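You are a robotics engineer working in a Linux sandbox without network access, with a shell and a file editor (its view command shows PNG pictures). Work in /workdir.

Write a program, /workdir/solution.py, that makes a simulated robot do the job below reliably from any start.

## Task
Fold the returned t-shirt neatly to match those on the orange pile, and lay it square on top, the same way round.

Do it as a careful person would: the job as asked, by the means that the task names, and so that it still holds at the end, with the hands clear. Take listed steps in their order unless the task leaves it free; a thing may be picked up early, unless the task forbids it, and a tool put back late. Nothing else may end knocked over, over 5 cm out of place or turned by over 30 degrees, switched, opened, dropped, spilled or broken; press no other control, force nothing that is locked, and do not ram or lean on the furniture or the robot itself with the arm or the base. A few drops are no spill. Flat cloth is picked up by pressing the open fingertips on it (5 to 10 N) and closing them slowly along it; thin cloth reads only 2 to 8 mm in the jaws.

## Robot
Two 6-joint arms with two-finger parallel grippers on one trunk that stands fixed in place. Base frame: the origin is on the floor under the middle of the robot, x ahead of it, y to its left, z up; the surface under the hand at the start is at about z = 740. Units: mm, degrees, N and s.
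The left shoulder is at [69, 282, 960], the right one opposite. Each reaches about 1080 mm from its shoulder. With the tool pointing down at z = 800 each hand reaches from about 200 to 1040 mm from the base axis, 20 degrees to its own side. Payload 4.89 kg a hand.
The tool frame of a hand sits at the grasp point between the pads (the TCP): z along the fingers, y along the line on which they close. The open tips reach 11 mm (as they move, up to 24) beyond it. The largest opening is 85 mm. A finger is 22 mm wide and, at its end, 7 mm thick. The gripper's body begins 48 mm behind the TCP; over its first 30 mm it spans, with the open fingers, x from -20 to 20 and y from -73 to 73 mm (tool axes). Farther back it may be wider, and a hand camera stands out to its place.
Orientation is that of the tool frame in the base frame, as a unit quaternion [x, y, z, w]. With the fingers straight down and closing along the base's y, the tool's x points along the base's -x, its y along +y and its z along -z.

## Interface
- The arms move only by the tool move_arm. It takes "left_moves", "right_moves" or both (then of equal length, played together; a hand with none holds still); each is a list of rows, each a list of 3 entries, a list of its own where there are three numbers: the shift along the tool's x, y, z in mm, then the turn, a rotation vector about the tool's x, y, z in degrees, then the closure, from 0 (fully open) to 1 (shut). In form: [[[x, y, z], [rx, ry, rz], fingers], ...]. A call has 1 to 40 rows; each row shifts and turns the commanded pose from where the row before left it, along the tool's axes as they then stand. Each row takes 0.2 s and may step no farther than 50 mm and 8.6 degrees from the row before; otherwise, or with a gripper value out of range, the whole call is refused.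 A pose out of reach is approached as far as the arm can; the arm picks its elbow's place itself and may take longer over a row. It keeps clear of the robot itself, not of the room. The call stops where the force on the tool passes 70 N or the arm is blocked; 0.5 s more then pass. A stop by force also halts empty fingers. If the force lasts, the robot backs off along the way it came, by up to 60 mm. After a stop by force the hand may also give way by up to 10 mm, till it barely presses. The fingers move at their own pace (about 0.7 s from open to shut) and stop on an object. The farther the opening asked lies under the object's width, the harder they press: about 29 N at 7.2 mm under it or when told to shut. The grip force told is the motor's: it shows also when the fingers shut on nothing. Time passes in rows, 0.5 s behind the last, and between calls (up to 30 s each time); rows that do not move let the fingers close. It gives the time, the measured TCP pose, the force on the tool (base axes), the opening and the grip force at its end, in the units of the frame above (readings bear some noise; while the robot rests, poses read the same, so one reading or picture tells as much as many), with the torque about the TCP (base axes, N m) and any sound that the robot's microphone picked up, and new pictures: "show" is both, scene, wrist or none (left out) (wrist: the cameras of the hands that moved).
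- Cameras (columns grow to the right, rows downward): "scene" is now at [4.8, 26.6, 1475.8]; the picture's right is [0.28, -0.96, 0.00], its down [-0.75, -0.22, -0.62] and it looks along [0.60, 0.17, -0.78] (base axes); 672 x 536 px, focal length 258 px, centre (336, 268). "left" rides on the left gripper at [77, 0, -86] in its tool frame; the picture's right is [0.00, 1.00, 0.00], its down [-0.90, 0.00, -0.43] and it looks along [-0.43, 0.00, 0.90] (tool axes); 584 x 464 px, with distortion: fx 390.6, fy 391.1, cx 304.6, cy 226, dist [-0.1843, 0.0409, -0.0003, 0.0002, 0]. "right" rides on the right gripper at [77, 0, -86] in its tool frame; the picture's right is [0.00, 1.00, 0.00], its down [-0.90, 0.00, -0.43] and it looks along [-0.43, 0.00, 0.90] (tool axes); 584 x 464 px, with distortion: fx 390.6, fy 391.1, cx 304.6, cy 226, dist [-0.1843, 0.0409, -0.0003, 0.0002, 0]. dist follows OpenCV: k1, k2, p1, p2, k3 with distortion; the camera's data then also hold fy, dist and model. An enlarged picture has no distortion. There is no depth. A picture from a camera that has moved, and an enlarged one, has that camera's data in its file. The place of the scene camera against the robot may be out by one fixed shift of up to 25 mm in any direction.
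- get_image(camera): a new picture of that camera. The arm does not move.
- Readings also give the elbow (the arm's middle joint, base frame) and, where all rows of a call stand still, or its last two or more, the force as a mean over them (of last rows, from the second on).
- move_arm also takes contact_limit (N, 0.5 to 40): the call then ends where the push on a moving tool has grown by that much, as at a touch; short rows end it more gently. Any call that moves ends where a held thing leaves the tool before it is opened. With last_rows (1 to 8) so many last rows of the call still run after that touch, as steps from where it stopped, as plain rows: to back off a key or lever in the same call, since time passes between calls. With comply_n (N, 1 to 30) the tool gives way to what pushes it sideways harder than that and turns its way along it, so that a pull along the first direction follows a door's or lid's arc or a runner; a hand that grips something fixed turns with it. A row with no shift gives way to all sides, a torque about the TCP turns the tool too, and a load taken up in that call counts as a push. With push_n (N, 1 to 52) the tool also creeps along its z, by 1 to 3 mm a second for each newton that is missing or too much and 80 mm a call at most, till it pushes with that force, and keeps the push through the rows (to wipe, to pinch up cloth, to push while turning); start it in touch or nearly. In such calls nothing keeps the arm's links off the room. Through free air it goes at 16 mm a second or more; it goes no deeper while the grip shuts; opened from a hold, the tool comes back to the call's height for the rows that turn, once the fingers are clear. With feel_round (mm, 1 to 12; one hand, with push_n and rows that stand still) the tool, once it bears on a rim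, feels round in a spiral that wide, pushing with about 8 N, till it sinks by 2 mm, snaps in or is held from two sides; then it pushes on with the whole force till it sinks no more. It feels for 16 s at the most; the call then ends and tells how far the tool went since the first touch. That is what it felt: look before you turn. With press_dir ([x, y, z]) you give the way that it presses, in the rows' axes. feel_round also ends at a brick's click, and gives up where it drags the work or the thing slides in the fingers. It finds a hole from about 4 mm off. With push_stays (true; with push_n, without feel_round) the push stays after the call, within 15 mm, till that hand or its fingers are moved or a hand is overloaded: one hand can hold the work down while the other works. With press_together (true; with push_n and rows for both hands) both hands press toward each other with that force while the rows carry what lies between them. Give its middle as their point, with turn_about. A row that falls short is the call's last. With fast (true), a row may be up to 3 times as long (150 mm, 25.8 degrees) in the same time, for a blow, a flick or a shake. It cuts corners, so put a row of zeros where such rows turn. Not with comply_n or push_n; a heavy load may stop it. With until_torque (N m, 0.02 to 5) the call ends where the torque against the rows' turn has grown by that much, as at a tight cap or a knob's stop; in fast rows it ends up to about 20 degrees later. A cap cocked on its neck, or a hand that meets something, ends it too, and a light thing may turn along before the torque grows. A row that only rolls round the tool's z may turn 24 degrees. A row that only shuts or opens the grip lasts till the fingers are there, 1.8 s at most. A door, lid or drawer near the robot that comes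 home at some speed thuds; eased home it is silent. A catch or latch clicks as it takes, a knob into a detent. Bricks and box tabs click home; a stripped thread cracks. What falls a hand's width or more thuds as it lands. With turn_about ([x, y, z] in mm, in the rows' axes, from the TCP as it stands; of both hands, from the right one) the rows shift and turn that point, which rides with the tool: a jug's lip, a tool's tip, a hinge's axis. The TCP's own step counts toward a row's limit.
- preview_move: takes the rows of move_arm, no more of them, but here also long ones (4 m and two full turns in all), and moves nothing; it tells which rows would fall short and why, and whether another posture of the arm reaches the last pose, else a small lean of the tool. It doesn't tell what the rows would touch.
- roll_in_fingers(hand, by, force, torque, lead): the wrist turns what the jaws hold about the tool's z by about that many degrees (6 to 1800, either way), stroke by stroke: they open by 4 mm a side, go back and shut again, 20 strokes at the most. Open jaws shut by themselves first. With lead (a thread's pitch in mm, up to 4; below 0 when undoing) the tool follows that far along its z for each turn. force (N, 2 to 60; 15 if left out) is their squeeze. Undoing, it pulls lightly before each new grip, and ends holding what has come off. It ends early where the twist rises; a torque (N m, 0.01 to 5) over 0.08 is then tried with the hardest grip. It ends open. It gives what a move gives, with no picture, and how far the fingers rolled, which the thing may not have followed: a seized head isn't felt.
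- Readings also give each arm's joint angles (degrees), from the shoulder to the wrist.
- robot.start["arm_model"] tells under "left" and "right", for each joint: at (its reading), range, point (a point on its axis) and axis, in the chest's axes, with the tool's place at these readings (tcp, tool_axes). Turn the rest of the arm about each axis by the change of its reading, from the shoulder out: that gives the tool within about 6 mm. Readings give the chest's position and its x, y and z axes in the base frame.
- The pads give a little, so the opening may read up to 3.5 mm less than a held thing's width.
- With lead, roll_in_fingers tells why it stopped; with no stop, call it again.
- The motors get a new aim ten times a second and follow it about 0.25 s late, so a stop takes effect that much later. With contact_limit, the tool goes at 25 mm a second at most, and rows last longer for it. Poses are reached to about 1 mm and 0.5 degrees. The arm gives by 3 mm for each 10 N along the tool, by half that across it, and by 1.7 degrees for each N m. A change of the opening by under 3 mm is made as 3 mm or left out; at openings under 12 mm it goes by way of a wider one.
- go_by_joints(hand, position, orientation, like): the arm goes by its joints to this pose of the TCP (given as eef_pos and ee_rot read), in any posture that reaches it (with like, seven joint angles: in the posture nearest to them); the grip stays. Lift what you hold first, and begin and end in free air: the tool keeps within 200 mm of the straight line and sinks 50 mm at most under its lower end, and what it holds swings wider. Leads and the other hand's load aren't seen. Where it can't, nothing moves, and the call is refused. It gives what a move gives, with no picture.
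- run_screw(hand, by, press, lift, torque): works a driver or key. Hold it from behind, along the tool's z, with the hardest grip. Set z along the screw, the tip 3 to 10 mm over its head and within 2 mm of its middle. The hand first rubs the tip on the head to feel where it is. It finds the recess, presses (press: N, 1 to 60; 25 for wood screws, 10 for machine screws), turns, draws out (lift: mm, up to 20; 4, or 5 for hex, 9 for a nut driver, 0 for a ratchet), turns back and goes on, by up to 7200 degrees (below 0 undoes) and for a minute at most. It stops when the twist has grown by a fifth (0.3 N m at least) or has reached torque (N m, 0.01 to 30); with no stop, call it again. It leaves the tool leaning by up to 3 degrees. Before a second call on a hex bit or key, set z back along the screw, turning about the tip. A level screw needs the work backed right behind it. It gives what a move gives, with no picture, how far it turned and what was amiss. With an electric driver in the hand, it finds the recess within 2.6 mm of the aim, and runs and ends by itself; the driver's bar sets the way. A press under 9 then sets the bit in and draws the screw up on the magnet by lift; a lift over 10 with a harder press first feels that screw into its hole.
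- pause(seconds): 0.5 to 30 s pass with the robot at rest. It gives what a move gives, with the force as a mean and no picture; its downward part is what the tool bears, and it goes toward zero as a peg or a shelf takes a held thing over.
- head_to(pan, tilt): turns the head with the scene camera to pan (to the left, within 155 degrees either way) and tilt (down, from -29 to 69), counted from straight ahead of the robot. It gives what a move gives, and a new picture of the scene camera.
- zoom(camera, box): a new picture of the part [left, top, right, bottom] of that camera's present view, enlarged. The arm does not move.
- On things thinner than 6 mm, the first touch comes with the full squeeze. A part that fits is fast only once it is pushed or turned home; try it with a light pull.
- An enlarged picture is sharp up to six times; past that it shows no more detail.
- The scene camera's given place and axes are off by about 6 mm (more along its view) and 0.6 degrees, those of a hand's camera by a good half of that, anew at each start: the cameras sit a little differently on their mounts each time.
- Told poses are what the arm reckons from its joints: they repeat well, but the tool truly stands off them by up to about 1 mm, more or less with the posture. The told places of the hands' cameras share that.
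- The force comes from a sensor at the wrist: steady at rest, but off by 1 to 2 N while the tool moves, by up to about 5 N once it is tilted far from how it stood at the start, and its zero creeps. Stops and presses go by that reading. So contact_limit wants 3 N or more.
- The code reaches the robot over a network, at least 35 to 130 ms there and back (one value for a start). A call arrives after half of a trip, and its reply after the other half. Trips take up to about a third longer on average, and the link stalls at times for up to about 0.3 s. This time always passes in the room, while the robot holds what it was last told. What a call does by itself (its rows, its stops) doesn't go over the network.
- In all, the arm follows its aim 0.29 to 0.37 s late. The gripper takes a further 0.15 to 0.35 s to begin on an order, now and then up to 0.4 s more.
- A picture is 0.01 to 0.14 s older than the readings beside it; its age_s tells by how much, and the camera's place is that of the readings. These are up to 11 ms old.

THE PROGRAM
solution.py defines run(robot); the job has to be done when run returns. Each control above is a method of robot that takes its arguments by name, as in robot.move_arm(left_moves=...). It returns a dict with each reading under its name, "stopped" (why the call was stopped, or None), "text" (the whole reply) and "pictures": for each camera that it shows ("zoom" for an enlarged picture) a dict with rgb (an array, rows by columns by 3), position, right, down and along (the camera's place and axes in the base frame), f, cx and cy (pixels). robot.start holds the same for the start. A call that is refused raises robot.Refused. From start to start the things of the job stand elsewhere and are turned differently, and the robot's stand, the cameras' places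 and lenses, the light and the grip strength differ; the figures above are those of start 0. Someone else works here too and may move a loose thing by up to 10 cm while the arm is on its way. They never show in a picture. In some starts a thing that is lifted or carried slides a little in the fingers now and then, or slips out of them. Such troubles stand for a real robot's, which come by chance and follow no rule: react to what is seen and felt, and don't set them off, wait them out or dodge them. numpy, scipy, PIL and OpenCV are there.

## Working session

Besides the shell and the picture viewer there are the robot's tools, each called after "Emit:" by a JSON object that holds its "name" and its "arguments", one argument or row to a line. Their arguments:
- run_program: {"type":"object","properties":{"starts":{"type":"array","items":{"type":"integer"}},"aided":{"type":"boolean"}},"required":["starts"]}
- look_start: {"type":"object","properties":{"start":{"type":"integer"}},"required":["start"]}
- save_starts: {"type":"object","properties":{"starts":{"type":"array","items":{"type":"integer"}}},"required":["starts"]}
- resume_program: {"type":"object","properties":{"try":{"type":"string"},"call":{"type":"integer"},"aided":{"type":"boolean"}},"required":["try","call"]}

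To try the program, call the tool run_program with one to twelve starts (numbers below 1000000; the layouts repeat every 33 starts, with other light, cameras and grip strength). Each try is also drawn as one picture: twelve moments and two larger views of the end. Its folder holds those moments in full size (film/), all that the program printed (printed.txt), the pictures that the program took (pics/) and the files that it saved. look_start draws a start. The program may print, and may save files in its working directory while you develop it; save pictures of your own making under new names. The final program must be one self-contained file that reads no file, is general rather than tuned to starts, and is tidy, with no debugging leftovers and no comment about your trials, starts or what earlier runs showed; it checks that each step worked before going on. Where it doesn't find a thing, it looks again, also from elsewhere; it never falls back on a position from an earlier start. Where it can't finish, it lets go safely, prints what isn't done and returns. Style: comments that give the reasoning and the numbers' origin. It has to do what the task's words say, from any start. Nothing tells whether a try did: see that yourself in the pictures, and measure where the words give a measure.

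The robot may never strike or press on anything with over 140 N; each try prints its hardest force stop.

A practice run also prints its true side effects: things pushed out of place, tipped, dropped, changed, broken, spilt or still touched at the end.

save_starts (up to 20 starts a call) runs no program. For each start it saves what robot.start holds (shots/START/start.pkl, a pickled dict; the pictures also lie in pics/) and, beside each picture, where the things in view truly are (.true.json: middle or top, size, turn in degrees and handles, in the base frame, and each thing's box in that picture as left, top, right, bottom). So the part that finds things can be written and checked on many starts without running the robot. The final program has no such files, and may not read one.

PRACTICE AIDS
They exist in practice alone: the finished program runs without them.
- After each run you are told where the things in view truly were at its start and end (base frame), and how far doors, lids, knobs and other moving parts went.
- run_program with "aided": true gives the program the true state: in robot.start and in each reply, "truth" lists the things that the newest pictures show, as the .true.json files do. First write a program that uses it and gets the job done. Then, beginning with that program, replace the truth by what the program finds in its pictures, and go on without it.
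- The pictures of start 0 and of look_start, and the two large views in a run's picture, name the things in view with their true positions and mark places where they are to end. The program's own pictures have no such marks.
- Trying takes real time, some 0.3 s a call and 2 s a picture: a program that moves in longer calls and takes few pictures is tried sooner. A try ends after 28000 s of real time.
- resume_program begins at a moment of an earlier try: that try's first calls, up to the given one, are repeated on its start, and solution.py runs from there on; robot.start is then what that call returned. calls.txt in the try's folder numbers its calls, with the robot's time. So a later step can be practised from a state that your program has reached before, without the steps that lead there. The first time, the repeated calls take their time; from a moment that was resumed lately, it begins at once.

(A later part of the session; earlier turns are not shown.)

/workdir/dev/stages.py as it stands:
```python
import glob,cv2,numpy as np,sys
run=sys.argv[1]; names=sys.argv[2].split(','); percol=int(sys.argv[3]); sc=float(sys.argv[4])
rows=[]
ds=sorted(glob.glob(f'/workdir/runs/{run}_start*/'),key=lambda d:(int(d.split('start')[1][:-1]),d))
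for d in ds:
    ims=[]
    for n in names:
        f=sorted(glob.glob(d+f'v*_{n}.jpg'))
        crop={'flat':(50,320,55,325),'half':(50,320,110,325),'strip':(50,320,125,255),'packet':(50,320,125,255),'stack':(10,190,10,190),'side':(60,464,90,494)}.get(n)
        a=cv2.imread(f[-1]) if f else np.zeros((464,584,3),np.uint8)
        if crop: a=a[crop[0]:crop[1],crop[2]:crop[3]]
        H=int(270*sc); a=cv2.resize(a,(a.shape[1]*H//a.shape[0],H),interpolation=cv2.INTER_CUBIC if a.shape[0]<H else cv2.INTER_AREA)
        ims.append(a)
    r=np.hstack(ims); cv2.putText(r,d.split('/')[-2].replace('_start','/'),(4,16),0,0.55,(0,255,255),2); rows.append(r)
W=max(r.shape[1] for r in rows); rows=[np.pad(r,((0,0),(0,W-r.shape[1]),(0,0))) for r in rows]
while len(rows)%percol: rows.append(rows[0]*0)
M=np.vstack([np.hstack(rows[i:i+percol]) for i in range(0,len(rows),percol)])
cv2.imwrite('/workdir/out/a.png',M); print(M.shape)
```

Emit:
{"name": "run_program", "arguments": {
  "starts": [0,1,2,3,7,9,10,12,17,19,24,27],
  "aided": true
}}

```text
start 0: the program ran to its end; ended at 441 s after 231 calls; force stops 0; side effects: none; picture: runs/029_start0/film.png
truly, at the start (base frame, mm): returned t-shirt middle [566.0, 115.0, 762.0], its own corners (two of the hem, then the upper outer ends) [[526.0, 138.0, 741.0], [559.0, 101.0, 762.0], [488.0, 187.0, 743.0], [530.0, 43.0, 741.0]], the middle of its top edge [672.0, 186.0, 744.0], 24% lying open
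truly, at the end (base frame, mm): returned t-shirt middle [702.0, -434.0, 795.0], its own corners (two of the hem, then the upper outer ends) [[773.0, -378.0, 791.0], [808.0, -428.0, 790.0], [710.0, -391.0, 793.0], [631.0, -368.0, 773.0]], the middle of its top edge [787.0, -366.0, 784.0], 28% lying open; folded orange t-shirt middle [703.0, -441.0, 771.0], turned -58.0 degrees; folded orange t-shirt middle [709.0, -436.0, 750.0], turned -61.0 degrees
The shirt is folded and lies square on the pile.

start 1: the program ran to its end; ended at 334 s after 176 calls; force stops 0; side effects: none; picture: runs/029_start1/film.png
truly, at the start (base frame, mm): returned t-shirt middle [812.0, 62.0, 762.0], its own corners (two of the hem, then the upper outer ends) [[766.0, 68.0, 741.0], [810.0, 46.0, 762.0], [712.0, 100.0, 743.0], [804.0, -18.0, 741.0]], the middle of its top edge [883.0, 167.0, 744.0], 24% lying open
truly, at the end (base frame, mm): returned t-shirt middle [841.0, -586.0, 796.0], its own corners (two of the hem, then the upper outer ends) [[904.0, -537.0, 799.0], [918.0, -607.0, 790.0], [867.0, -652.0, 796.0], [843.0, -515.0, 791.0]], the middle of its top edge [946.0, -568.0, 780.0], 25% lying open; folded orange t-shirt middle [813.0, -594.0, 771.0], turned -79.0 degrees; folded orange t-shirt middle [836.0, -579.0, 750.0], turned -81.0 degrees
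The shirt is folded and lies square on the pile.

start 2: the program ran to its end; ended at 342 s after 176 calls; force stops 0; side effects: none; picture: runs/029_start2/film.png
truly, at the start (base frame, mm): returned t-shirt middle [757.0, 44.0, 762.0], its own corners (two of the hem, then the upper outer ends) [[719.0, 72.0, 741.0], [747.0, 31.0, 762.0], [687.0, 125.0, 743.0], [711.0, -23.0, 741.0]], the middle of its top edge [870.0, 102.0, 744.0], 24% lying open; folded orange t-shirt middle [779.0, -575.0, 771.0], turned -80.0 degrees; folded orange t-shirt middle [790.0, -563.0, 750.0], turned -83.0 degrees
truly, at the end (base frame, mm): returned t-shirt middle [777.0, -559.0, 796.0], its own corners (two of the hem, then the upper outer ends) [[843.0, -520.0, 791.0], [859.0, -565.0, 799.0], [834.0, -612.0, 793.0], [769.0, -493.0, 791.0]], the middle of its top edge [889.0, -531.0, 782.0], 27% lying open; folded orange t-shirt middle [779.0, -575.0, 771.0], turned -80.0 degrees; folded orange t-shirt middle [790.0, -563.0, 750.0], turned -83.0 degrees
The shirt is folded and lies square on the pile.

start 3: the program ran to its end; ended at 336 s after 176 calls; force stops 0; side effects: none; picture: runs/029_start3/film.png
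truly, at the start (base frame, mm): returned t-shirt middle [587.0, -184.0, 762.0], its own corners (two of the hem, then the upper outer ends) [[543.0, -171.0, 741.0], [582.0, -199.0, 762.0], [495.0, -130.0, 743.0], [566.0, -262.0, 741.0]], the middle of its top edge [675.0, -93.0, 744.0], 24% lying open; folded orange t-shirt middle [598.0, -839.0, 771.0], turned -100.0 degrees; folded orange t-shirt middle [608.0, -842.0, 750.0], turned -103.0 degrees
truly, at the end (base frame, mm): returned t-shirt middle [597.0, -846.0, 798.0], its own corners (two of the hem, then the upper outer ends) [[680.0, -826.0, 791.0], [680.0, -861.0, 802.0], [581.0, -903.0, 796.0], [640.0, -790.0, 792.0]], the middle of its top edge [698.0, -862.0, 787.0], 24% lying open; folded orange t-shirt middle [598.0, -839.0, 771.0], turned -100.0 degrees; folded orange t-shirt middle [608.0, -842.0, 750.0], turned -103.0 degrees
The shirt is folded and lies square on the pile.

start 7: the program ran to its end; ended at 338 s after 176 calls; force stops 0; side effects: none; picture: runs/029_start7/film.png
truly, at the start (base frame, mm): returned t-shirt middle [663.0, 44.0, 762.0], its own corners (two of the hem, then the upper outer ends) [[623.0, 68.0, 741.0], [655.0, 31.0, 762.0], [586.0, 118.0, 743.0], [624.0, -27.0, 741.0]], the middle of its top edge [770.0, 112.0, 744.0], 24% lying open; folded orange t-shirt middle [695.0, -441.0, 771.0], turned -62.0 degrees; folded orange t-shirt middle [701.0, -436.0, 750.0], turned -64.0 degrees
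truly, at the end (base frame, mm): returned t-shirt middle [686.0, -443.0, 796.0], its own corners (two of the hem, then the upper outer ends) [[729.0, -353.0, 792.0], [763.0, -420.0, 806.0], [722.0, -505.0, 790.0], [680.0, -396.0, 789.0]], the middle of its top edge [787.0, -395.0, 793.0], 27% lying open; folded orange t-shirt middle [694.0, -442.0, 771.0], turned -62.0 degrees; folded orange t-shirt middle [701.0, -437.0, 750.0], turned -64.0 degrees
The shirt is folded and lies square on the pile.

start 9: the program ran to its end; ended at 331 s after 176 calls; force stops 0; side effects: none; picture: runs/029_start9/film.png
truly, at the start (base frame, mm): returned t-shirt middle [567.0, -223.0, 762.0], its own corners (two of the hem, then the upper outer ends) [[521.0, -218.0, 741.0], [565.0, -239.0, 762.0], [466.0, -187.0, 743.0], [561.0, -304.0, 741.0]], the middle of its top edge [637.0, -117.0, 744.0], 24% lying open
truly, at the end (base frame, mm): returned t-shirt middle [585.0, -900.0, 795.0], its own corners (two of the hem, then the upper outer ends) [[641.0, -834.0, 790.0], [672.0, -883.0, 791.0], [643.0, -942.0, 791.0], [577.0, -844.0, 791.0]], the middle of its top edge [686.0, -869.0, 786.0], 27% lying open; folded orange t-shirt middle [583.0, -898.0, 771.0], turned -63.0 degrees; folded orange t-shirt middle [590.0, -893.0, 750.0], turned -65.0 degrees
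The shirt is folded and lies square on the pile.

start 10: the program ran to its end; ended at 347 s after 180 calls; force stops 0; side effects: none; picture: runs/029_start10/film.png
truly, at the start (base frame, mm): returned t-shirt middle [684.0, -24.0, 762.0], its own corners (two of the hem, then the upper outer ends) [[640.0, -10.0, 741.0], [679.0, -39.0, 762.0], [593.0, 31.0, 743.0], [662.0, -102.0, 741.0]], the middle of its top edge [773.0, 66.0, 744.0], 24% lying open
truly, at the end (base frame, mm): returned t-shirt middle [615.0, -668.0, 798.0], its own corners (two of the hem, then the upper outer ends) [[708.0, -659.0, 791.0], [672.0, -726.0, 797.0], [614.0, -720.0, 797.0], [646.0, -589.0, 797.0]], the middle of its top edge [714.0, -707.0, 780.0], 26% lying open; folded orange t-shirt middle [604.0, -673.0, 771.0], turned -112.0 degrees; folded orange t-shirt middle [613.0, -669.0, 750.0], turned -115.0 degrees
The shirt is folded and lies square on the pile.

start 12: the program ran to its end; ended at 420 s after 231 calls; force stops 0; side effects: none; picture: runs/029_start12/film.png
truly, at the start (base frame, mm): returned t-shirt middle [844.0, -78.0, 762.0], its own corners (two of the hem, then the upper outer ends) [[885.0, -99.0, 741.0], [851.0, -64.0, 762.0], [925.0, -147.0, 743.0], [878.0, -4.0, 741.0]], the middle of its top edge [741.0, -152.0, 744.0], 24% lying open
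truly, at the end (base frame, mm): returned t-shirt middle [733.0, 566.0, 795.0], its own corners (two of the hem, then the upper outer ends) [[670.0, 535.0, 791.0], [650.0, 581.0, 791.0], [688.0, 617.0, 790.0], [719.0, 474.0, 788.0]], the middle of its top edge [621.0, 560.0, 782.0], 27% lying open; folded orange t-shirt middle [735.0, 566.0, 771.0], turned 102.0 degrees; folded orange t-shirt middle [724.0, 554.0, 750.0], turned 100.0 degrees
The shirt is folded and lies square on the pile.

start 17: the program ran to its end; ended at 512 s after 270 calls; force stops 0; side effects: none; picture: runs/029_start17/film.png
truly, at the start (base frame, mm): returned t-shirt middle [548.0, -36.0, 762.0], its own corners (two of the hem, then the upper outer ends) [[504.0, -22.0, 741.0], [543.0, -51.0, 762.0], [455.0, 18.0, 743.0], [527.0, -114.0, 741.0]], the middle of its top edge [635.0, 56.0, 744.0], 24% lying open
truly, at the end (base frame, mm): returned t-shirt middle [566.0, -677.0, 793.0], its own corners (two of the hem, then the upper outer ends) [[561.0, -591.0, 805.0], [593.0, -630.0, 799.0], [667.0, -715.0, 776.0], [573.0, -599.0, 788.0]], the middle of its top edge [653.0, -625.0, 748.0], 29% lying open; folded orange t-shirt middle [539.0, -704.0, 771.0], turned -59.0 degrees; folded orange t-shirt middle [554.0, -692.0, 750.0], turned -62.0 degrees
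Setback: the hem corners did not come free.
The shirt is folded and lies square on the pile.

start 19: the program ran to its end; ended at 357 s after 193 calls; force stops 0; side effects: none; picture: runs/029_start19/film.png
truly, at the start (base frame, mm): returned t-shirt middle [573.0, -41.0, 762.0], its own corners (two of the hem, then the upper outer ends) [[527.0, -38.0, 741.0], [572.0, -57.0, 762.0], [470.0, -10.0, 743.0], [571.0, -122.0, 741.0]], the middle of its top edge [636.0, 69.0, 744.0], 24% lying open; folded orange t-shirt middle [504.0, -644.0, 771.0], turned -121.0 degrees; folded orange t-shirt middle [512.0, -641.0, 750.0], turned -124.0 degrees
truly, at the end (base frame, mm): returned t-shirt middle [502.0, -642.0, 795.0], its own corners (two of the hem, then the upper outer ends) [[588.0, -640.0, 792.0], [566.0, -691.0, 796.0], [467.0, -709.0, 794.0], [573.0, -560.0, 787.0]], the middle of its top edge [590.0, -711.0, 783.0], 28% lying open; folded orange t-shirt middle [503.0, -643.0, 771.0], turned -121.0 degrees; folded orange t-shirt middle [512.0, -641.0, 750.0], turned -124.0 degrees
The shirt is folded and lies square on the pile.

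start 24: the program ran to its end; ended at 331 s after 185 calls; force stops 0; side effects: none; picture: runs/029_start24/film.png
truly, at the start (base frame, mm): returned t-shirt middle [662.0, 83.0, 762.0], its own corners (two of the hem, then the upper outer ends) [[618.0, 97.0, 741.0], [657.0, 67.0, 762.0], [570.0, 137.0, 743.0], [640.0, 5.0, 741.0]], the middle of its top edge [751.0, 173.0, 744.0], 24% lying open
truly, at the end (base frame, mm): returned t-shirt middle [561.0, -510.0, 793.0], its own corners (two of the hem, then the upper outer ends) [[588.0, -455.0, 791.0], [601.0, -506.0, 790.0], [609.0, -465.0, 788.0], [644.0, -519.0, 782.0]], the middle of its top edge [663.0, -477.0, 754.0], 30% lying open; folded orange t-shirt middle [545.0, -513.0, 771.0], turned -73.0 degrees; folded orange t-shirt middle [557.0, -502.0, 750.0], turned -75.0 degrees
The shirt is folded and lies square on the pile.

start 27: the program ran to its end; ended at 336 s after 180 calls; force stops 0; side effects: none; picture: runs/029_start27/film.png
truly, at the start (base frame, mm): returned t-shirt middle [660.0, -48.0, 762.0], its own corners (two of the hem, then the upper outer ends) [[617.0, -32.0, 741.0], [655.0, -63.0, 762.0], [570.0, 10.0, 743.0], [636.0, -125.0, 741.0]], the middle of its top edge [752.0, 40.0, 744.0], 24% lying open
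truly, at the end (base frame, mm): returned t-shirt middle [572.0, -707.0, 794.0], its own corners (two of the hem, then the upper outer ends) [[640.0, -654.0, 791.0], [646.0, -703.0, 797.0], [594.0, -670.0, 797.0], [558.0, -607.0, 784.0]], the middle of its top edge [676.0, -675.0, 791.0], 26% lying open; folded orange t-shirt middle [546.0, -710.0, 771.0], turned -67.0 degrees; folded orange t-shirt middle [563.0, -699.0, 750.0], turned -69.0 degrees
The shirt is folded and lies square on the pile.
```

```bash
cd /workdir; for s in 0 1 2 3 7 9 10 12 17 19 24 27; do echo "== $s"; grep -E "^the |^packet L|^stack L|^on pile|^truth|^tips|FLAW|STOP|SHORT|SETBACK" runs/029_start$s/log.txt | cut -c1-170; done
python3 - <<'E'
import re
s=open('dev/stages.py').read()
s=s.replace("'packet':(50,320,125,255),","'packet':(20,180,20,180),'body':(50,320,115,265),").replace("'stack':(10,190,10,190)","'stack':(15,185,15,185)")
open('dev/stages.py','w').write(s)
E
python3 dev/stages.py 029 body,packet,stack,side 2 1.0
```

```text
== 0
the open shirt L 443 W 315 (315) dir -3.5 fill 0.98 neck [ 56. -40.] [436. 451.] foot [412.   3.]
tips 220.0 -178.0
the open shirt L 427 W 320 (315) dir -4.6 fill 1.04 neck [ 52. -53.] [427. 433.] foot [419. 145.]
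tips 236.0 -204.0
the open shirt L 436 W 318 (315) dir -5.0 fill 1.02 neck [ 62. -42.] [429. 444.] foot [401.   4.]
tips 235.0 -189.0
the first fold L 441 W 251 (251) dir -6.9 fill 0.98 neck [93. -5.] [430. 447.] foot [396.  -8.]
the second fold L 439 W 181 (184) dir -3.8 fill 0.96 neck [ 52. -50.] [433. 443.] foot [400.   7.]
packet L 218 W 189 h 37 fill 0.92 overhang 6 dir 174.2 centre [574.  14.] print 4972.0 [11. 54.] flaw None
stack L 218 W 186 h 79 fill 0.94 overhang 10 dir 31.6 centre [ 708. -435.] print 4484.0 [ 9. 54.] flaw None
on pile: up 34 turn -0.3 foot [2. 6.] overhang 14 print [ 5. 14.]
truth corners [[77.0, 19.0], [-85.0, 20.0], [-106.0, 202.0], [106.0, 205.0]] neck [ 18. 219.] top 41.0
== 1
the open shirt L 419 W 319 (315) dir 0.7 fill 1.01 neck [ 57. -50.] [423. 423.] foot [552. -10.]
tips 188.0 -228.0
the open shirt L 413 W 320 (315) dir 2.1 fill 1.04 neck [ 57. -48.] [417. 415.] foot [ 547. -155.]
tips 216.0 -234.0
the open shirt L 415 W 322 (315) dir 2.8 fill 1.05 neck [ 57. -57.] [418. 412.] foot [534. -16.]
tips 210.0 -242.0
the first fold L 420 W 251 (253) dir 0.3 fill 1.02 neck [100.  -7.] [420. 420.] foot [532. -29.]
the second fold L 423 W 179 (184) dir 5.8 fill 0.97 neck [ 50. -57.] [425. 417.] foot [527. -14.]
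packet L 220 W 169 h 25 fill 0.96 overhang 4 dir -174.0 centre [634.  -6.] print 5264.0 [ 8. 64.] flaw None
stack L 254 W 179 h 32 fill 0.96 overhang 4 dir 12.3 centre [ 834. -591.] print 6388.0 [ 7. 79.] flaw is not the size of the others
on pile: up 3 turn 0.7 foot [ -1. -26.] overhang 27 print [1. 6.]
truth corners [[84.0, 13.0], [-83.0, 15.0], [-73.0, 217.0], [84.0, 211.0]] neck [ -0. 215.] top 38.0
FLAW does not lie face up on the pile
== 2
the open shirt L 422 W 308 (315) dir 2.4 fill 0.98 neck [ 44. -51.] [427. 422.] foot [544.   3.]
tips 182.0 -186.0
the open shirt L 418 W 308 (315) dir 0.6 fill 1.06 neck [ 55. -46.] [424. 418.] foot [536. 140.]
tips 220.0 -230.0
the open shirt L 420 W 311 (315) dir 0.7 fill 1.07 neck [ 61. -42.] [423. 423.] foot [533.   2.]
tips 232.0 -224.0
the first fold L 425 W 247 (248) dir 0.5 fill 1.04 neck [ 84. -16.] [429. 428.] foot [525. -15.]
the second fold L 432 W 179 (184) dir 4.4 fill 0.96 neck [ 41. -61.] [435. 428.] foot [521.  -0.]
packet L 234 W 184 h 31 fill 0.94 overhang 6 dir -176.2 centre [625.   2.] print 4940.0 [ 9. 71.] flaw None
stack L 221 W 190 h 72 fill 0.96 overhang 2 dir 10.3 centre [ 782. -559.] print 4528.0 [12. 64.] flaw None
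on pile: up 29 turn 0.4 foot [10.  5.] overhang 18 print [17. 23.]
truth corners [[96.0, 5.0], [-82.0, 27.0], [-76.0, 224.0], [108.0, 213.0]] neck [ 20. 226.] top 48.0
== 3
the open shirt L 430 W 321 (315) dir 2.9 fill 0.99 neck [ 60. -52.] [436. 427.] foot [ 422. -180.]
tips 201.0 -199.0
the open shirt L 419 W 323 (315) dir 5.6 fill 1.02 neck [ 62. -47.] [422. 421.] foot [ 420. -326.]
tips 217.0 -200.0
the open shirt L 424 W 325 (315) dir 6.4 fill 1.01 neck [ 63. -55.] [430. 421.] foot [ 403. -189.]
tips 204.0 -214.0
the first fold L 427 W 245 (254) dir 5.5 fill 1.00 neck [106. -12.] [431. 424.] foot [ 404. -209.]
the second fold L 435 W 183 (184) dir 7.8 fill 0.97 neck [ 64. -52.] [438. 425.] foot [ 402. -192.]
packet L 221 W 183 h 34 fill 0.95 overhang 2 dir -174.1 centre [ 562. -170.] print 4964.0 [-9. 59.] flaw None
stack L 221 W 173 h 77 fill 0.93 overhang 2 dir -5.9 centre [ 600. -848.] print 4228.0 [-14.  57.] flaw None
on pile: up 34 turn 4.3 foot [-12.   3.] overhang 11 print [-28.  14.]
truth corners [[-91.0, 24.0], [-74.0, 230.0], [87.0, 209.0], [75.0, 18.0]] neck [  0. 213.] top 42.0
== 7
the open shirt L 423 W 309 (315) dir 3.0 fill 1.00 neck [ 59. -41.] [429. 421.] foot [425.  -4.]
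tips 185.0 -205.0
the open shirt L 424 W 313 (315) dir 3.8 fill 1.04 neck [ 54. -50.] [431. 423.] foot [415. 131.]
tips 196.0 -248.0
the open shirt L 422 W 312 (315) dir 1.8 fill 1.04 neck [ 62. -43.] [429. 419.] foot [421.  -3.]
tips 211.0 -228.0
the first fold L 430 W 246 (248) dir 0.8 fill 1.01 neck [ 87. -16.] [436. 425.] foot [415. -19.]
the second fold L 439 W 181 (183) dir 4.3 fill 0.93 neck [ 44. -59.] [443. 427.] foot [412.  -8.]
packet L 222 W 195 h 23 fill 0.93 overhang 5 dir -174.5 centre [578. -16.] print 5572.0 [-5. 64.] flaw None
stack L 210 W 181 h 69 fill 0.94 overhang 6 dir 30.2 centre [ 687. -433.] print 4592.0 [-5. 53.] flaw None
on pile: up 33 turn 1.9 foot [3. 4.] overhang 11 print [-5. 12.]
truth corners [[85.0, 4.0], [-86.0, 14.0], [-91.0, 208.0], [74.0, 215.0]] neck [ -8. 215.] top 41.0
== 9
the open shirt L 425 W 316 (315) dir 1.1 fill 1.00 neck [ 61. -48.] [428. 426.] foot [ 423. -179.]
tips 197.0 -201.0
the open shirt L 414 W 318 (315) dir 2.2 fill 1.07 neck [ 70. -45.] [412. 418.] foot [ 422. -317.]
tips 254.0 -226.0
the open shirt L 422 W 319 (315) dir 5.3 fill 1.07 neck [ 60. -56.] [425. 419.] foot [ 409. -188.]
tips 241.0 -242.0
the first fold L 422 W 252 (251) dir 3.3 fill 1.03 neck [ 97. -15.] [424. 420.] foot [ 412. -198.]
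the second fold L 423 W 181 (182) dir 5.5 fill 0.99 neck [ 64. -49.] [424. 421.] foot [ 408. -179.]
packet L 218 W 177 h 26 fill 0.96 overhang 7 dir -175.3 centre [ 564. -167.] print 5352.0 [ 2. 61.] flaw None
stack L 218 W 176 h 61 fill 0.94 overhang 16 dir 28.2 centre [ 585. -894.] print 4308.0 [ 1. 57.] flaw is not square
on pile: up 25 turn 1.0 foot [-3.  3.] overhang 15 print [-5. 15.]
truth corners [[79.0, 10.0], [-95.0, 16.0], [-106.0, 205.0], [76.0, 212.0]] neck [-24. 213.] top 40.0
FLAW is not square
== 10
the open shirt L 429 W 315 (315) dir -0.7 fill 0.97 neck [ 58. -48.] [430. 435.] foot [437. -24.]
tips 184.0 -178.0
the open shirt L 424 W 322 (315) dir 0.3 fill 1.02 neck [ 57. -48.] [426. 426.] foot [ 438. -166.]
tips 246.0 -178.0
the open shirt L 423 W 319 (315) dir 1.0 fill 1.05 neck [ 59. -51.] [426. 423.] foot [429. -29.]
tips 239.0 -230.0
the first fold L 427 W 249 (251) dir 0.4 fill 1.02 neck [ 89. -19.] [427. 425.] foot [425. -43.]
the second fold L 431 W 185 (184) dir 6.3 fill 0.97 neck [ 43. -58.] [434. 425.] foot [423. -32.]
packet L 223 W 189 h 27 fill 0.95 overhang 1 dir -170.8 centre [586. -24.] print 4888.0 [-1. 63.] flaw None
stack L 227 W 179 h 75 fill 0.93 overhang 3 dir -18.5 centre [ 612. -669.] print 4128.0 [ 1. 67.] flaw is not smooth
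on pile: up 32 turn 3.6 foot [-1.  4.] overhang 15 print [-2. 24.]
truth corners [[-84.0, 27.0], [-57.0, 233.0], [104.0, 212.0], [85.0, 17.0]] neck [  9. 226.] top 44.0
FLAW is not smooth
== 12
the open shirt L 424 W 312 (315) dir -1.4 fill 0.99 neck [ 63. -44.] [425. 427.] foot [423.   4.]
tips 195.0 -188.0
the open shirt L 419 W 315 (315) dir -4.0 fill 1.03 neck [ 55. -52.] [421. 422.] foot [418. 149.]
tips 203.0 -240.0
the open shirt L 418 W 317 (315) dir -4.3 fill 1.04 neck [ 63. -48.] [415. 422.] foot [402.   8.]
tips 210.0 -229.0
the first fold L 424 W 252 (250) dir -6.5 fill 1.02 neck [97. -7.] [420. 429.] foot [396.  -3.]
the second fold L 426 W 177 (183) dir -3.9 fill 0.98 neck [ 54. -53.] [423. 426.] foot [395.  15.]
packet L 225 W 172 h 30 fill 0.94 overhang 6 dir 174.8 centre [547.  14.] print 4688.0 [ 8. 67.] flaw None
stack L 222 W 173 h 66 fill 0.94 overhang 10 dir -170.2 centre [729. 566.] print 4044.0 [ 5. 63.] flaw is not smooth
on pile: up 30 turn -2.7 foot [4. 4.] overhang 13 print [ 1. 20.]
truth corners [[91.0, 20.0], [-79.0, 10.0], [-105.0, 199.0], [58.0, 227.0]] neck [-18. 222.] top 39.0
FLAW is not smooth
== 17
SETBACK the hem corners did not come free
the open shirt L 427 W 311 (315) dir 3.2 fill 0.98 neck [ 56. -42.] [431. 427.] foot [423.  -2.]
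tips 170.0 -215.0
the open shirt L 415 W 315 (315) dir 5.4 fill 1.01 neck [ 64. -45.] [414. 417.] foot [ 427. -141.]
tips 182.0 -238.0
the open shirt L 424 W 313 (315) dir 4.9 fill 1.00 neck [ 57. -48.] [428. 423.] foot [406.  -6.]
tips 179.0 -233.0
the first fold L 429 W 248 (248) dir 3.7 fill 1.01 neck [ 81. -17.] [434. 427.] foot [401. -15.]
the second fold L 435 W 177 (183) dir 7.5 fill 0.95 neck [ 42. -62.] [439. 428.] foot [398.   1.]
STOP t=433.2 stopped in row 1 (right hand): the held thing left the tool; the commanded pose is now the measured one
packet L 250 W 199 h 22 fill 0.90 overhang 24 dir 176.8 centre [561.  -2.] print 5176.0 [-10.  87.] flaw is not the size of the others
FLAW is not the size of the others
stack L 233 W 171 h 94 fill 0.86 overhang 7 dir 33.9 centre [ 551. -685.] print 4364.0 [-6. 99.] flaw is not square
on pile: up 58 turn 3.6 foot [ -4. -10.] overhang 13 print [-9. 42.]
truth corners [[79.0, 9.0], [-97.0, 41.0], [-89.0, 242.0], [83.0, 228.0]] neck [  4. 224.] top 42.0
FLAW is not square
== 19
the open shirt L 420 W 322 (315) dir 0.1 fill 1.00 neck [ 57. -53.] [423. 422.] foot [430. -24.]
tips 183.0 -205.0
the open shirt L 416 W 322 (315) dir 0.4 fill 1.02 neck [ 55. -49.] [415. 420.] foot [ 425. -163.]
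tips 211.0 -203.0
the open shirt L 420 W 318 (315) dir 1.6 fill 1.05 neck [ 52. -62.] [425. 418.] foot [420. -24.]
tips 194.0 -249.0
the first fold L 425 W 241 (251) dir -2.0 fill 1.04 neck [ 98. -13.] [428. 425.] foot [412. -35.]
the second fold L 428 W 182 (184) dir 1.5 fill 0.97 neck [ 60. -51.] [432. 423.] foot [412. -27.]
packet L 223 W 187 h 27 fill 0.94 overhang 4 dir 178.8 centre [566. -31.] print 4892.0 [-9. 66.] flaw None
stack L 217 W 187 h 74 fill 0.94 overhang 8 dir -28.4 centre [ 507. -648.] print 4092.0 [-12.  57.] flaw is not smooth
on pile: up 35 turn 2.5 foot [-4.  6.] overhang 14 print [-20.  17.]
truth corners [[-81.0, 19.0], [-89.0, 216.0], [88.0, 214.0], [82.0, 6.0]] neck [-10. 218.] top 43.0
FLAW is not smooth
== 24
the open shirt L 428 W 326 (315) dir 1.5 fill 0.99 neck [ 60. -51.] [433. 425.] foot [415.  16.]
tips 199.0 -191.0
the open shirt L 418 W 320 (315) dir 1.9 fill 1.04 neck [ 53. -48.] [421. 420.] foot [ 420. -131.]
tips 260.0 -183.0
the open shirt L 422 W 327 (315) dir 4.1 fill 1.05 neck [ 77. -60.] [417. 417.] foot [410.   5.]
tips 244.0 -248.0
the first fold L 429 W 257 (255) dir 4.0 fill 1.02 neck [ 86. -24.] [434. 422.] foot [411. -12.]
the second fold L 430 W 180 (183) dir 7.5 fill 0.99 neck [ 56. -71.] [428. 415.] foot [409.  11.]
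STOP t=255.7 stopped in row 1 (right hand): the held thing left the tool; the commanded pose is now the measured one
packet L 249 W 190 h 26 fill 0.94 overhang 8 dir -176.7 centre [553.   2.] print 5232.0 [ 1. 90.] flaw is not the size of the others
FLAW is not the size of the others
stack L 232 W 181 h 65 fill 0.94 overhang 5 dir 19.3 centre [ 559. -511.] print 4736.0 [-2. 85.] flaw None
on pile: up 29 turn 1.1 foot [-4.  4.] overhang 20 print [-11.  43.]
truth corners [[82.0, 12.0], [-90.0, 24.0], [-93.0, 241.0], [88.0, 237.0]] neck [ -2. 229.] top 37.0
== 27
the open shirt L 422 W 323 (315) dir 0.1 fill 1.00 neck [ 63. -47.] [426. 423.] foot [422.   2.]
tips 196.0 -200.0
the open shirt L 418 W 320 (315) dir 0.8 fill 1.05 neck [ 55. -50.] [421. 420.] foot [ 420. -137.]
tips 261.0 -189.0
the open shirt L 415 W 325 (315) dir 1.2 fill 1.05 neck [ 60. -57.] [418. 412.] foot [412.   2.]
tips 245.0 -203.0
the first fold L 419 W 247 (254) dir -0.5 fill 1.01 neck [ 99. -14.] [420. 415.] foot [408. -12.]
the second fold L 423 W 178 (184) dir 2.4 fill 0.97 neck [ 60. -50.] [424. 417.] foot [404.   3.]
packet L 225 W 179 h 26 fill 0.94 overhang 10 dir -177.2 centre [557.   7.] print 5096.0 [-3. 64.] flaw None
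stack L 247 W 186 h 48 fill 0.95 overhang 5 dir 23.6 centre [ 566. -711.] print 4812.0 [-7. 78.] flaw is not the size of the others
on pile: up 12 turn -0.8 foot [ -5. -21.] overhang 22 print [-18.  10.]
truth corners [[74.0, 16.0], [-90.0, 6.0], [-94.0, 217.0], [73.0, 212.0]] neck [-19. 218.] top 35.0
FLAW is not the size of the others
(1620, 1920, 3)
```

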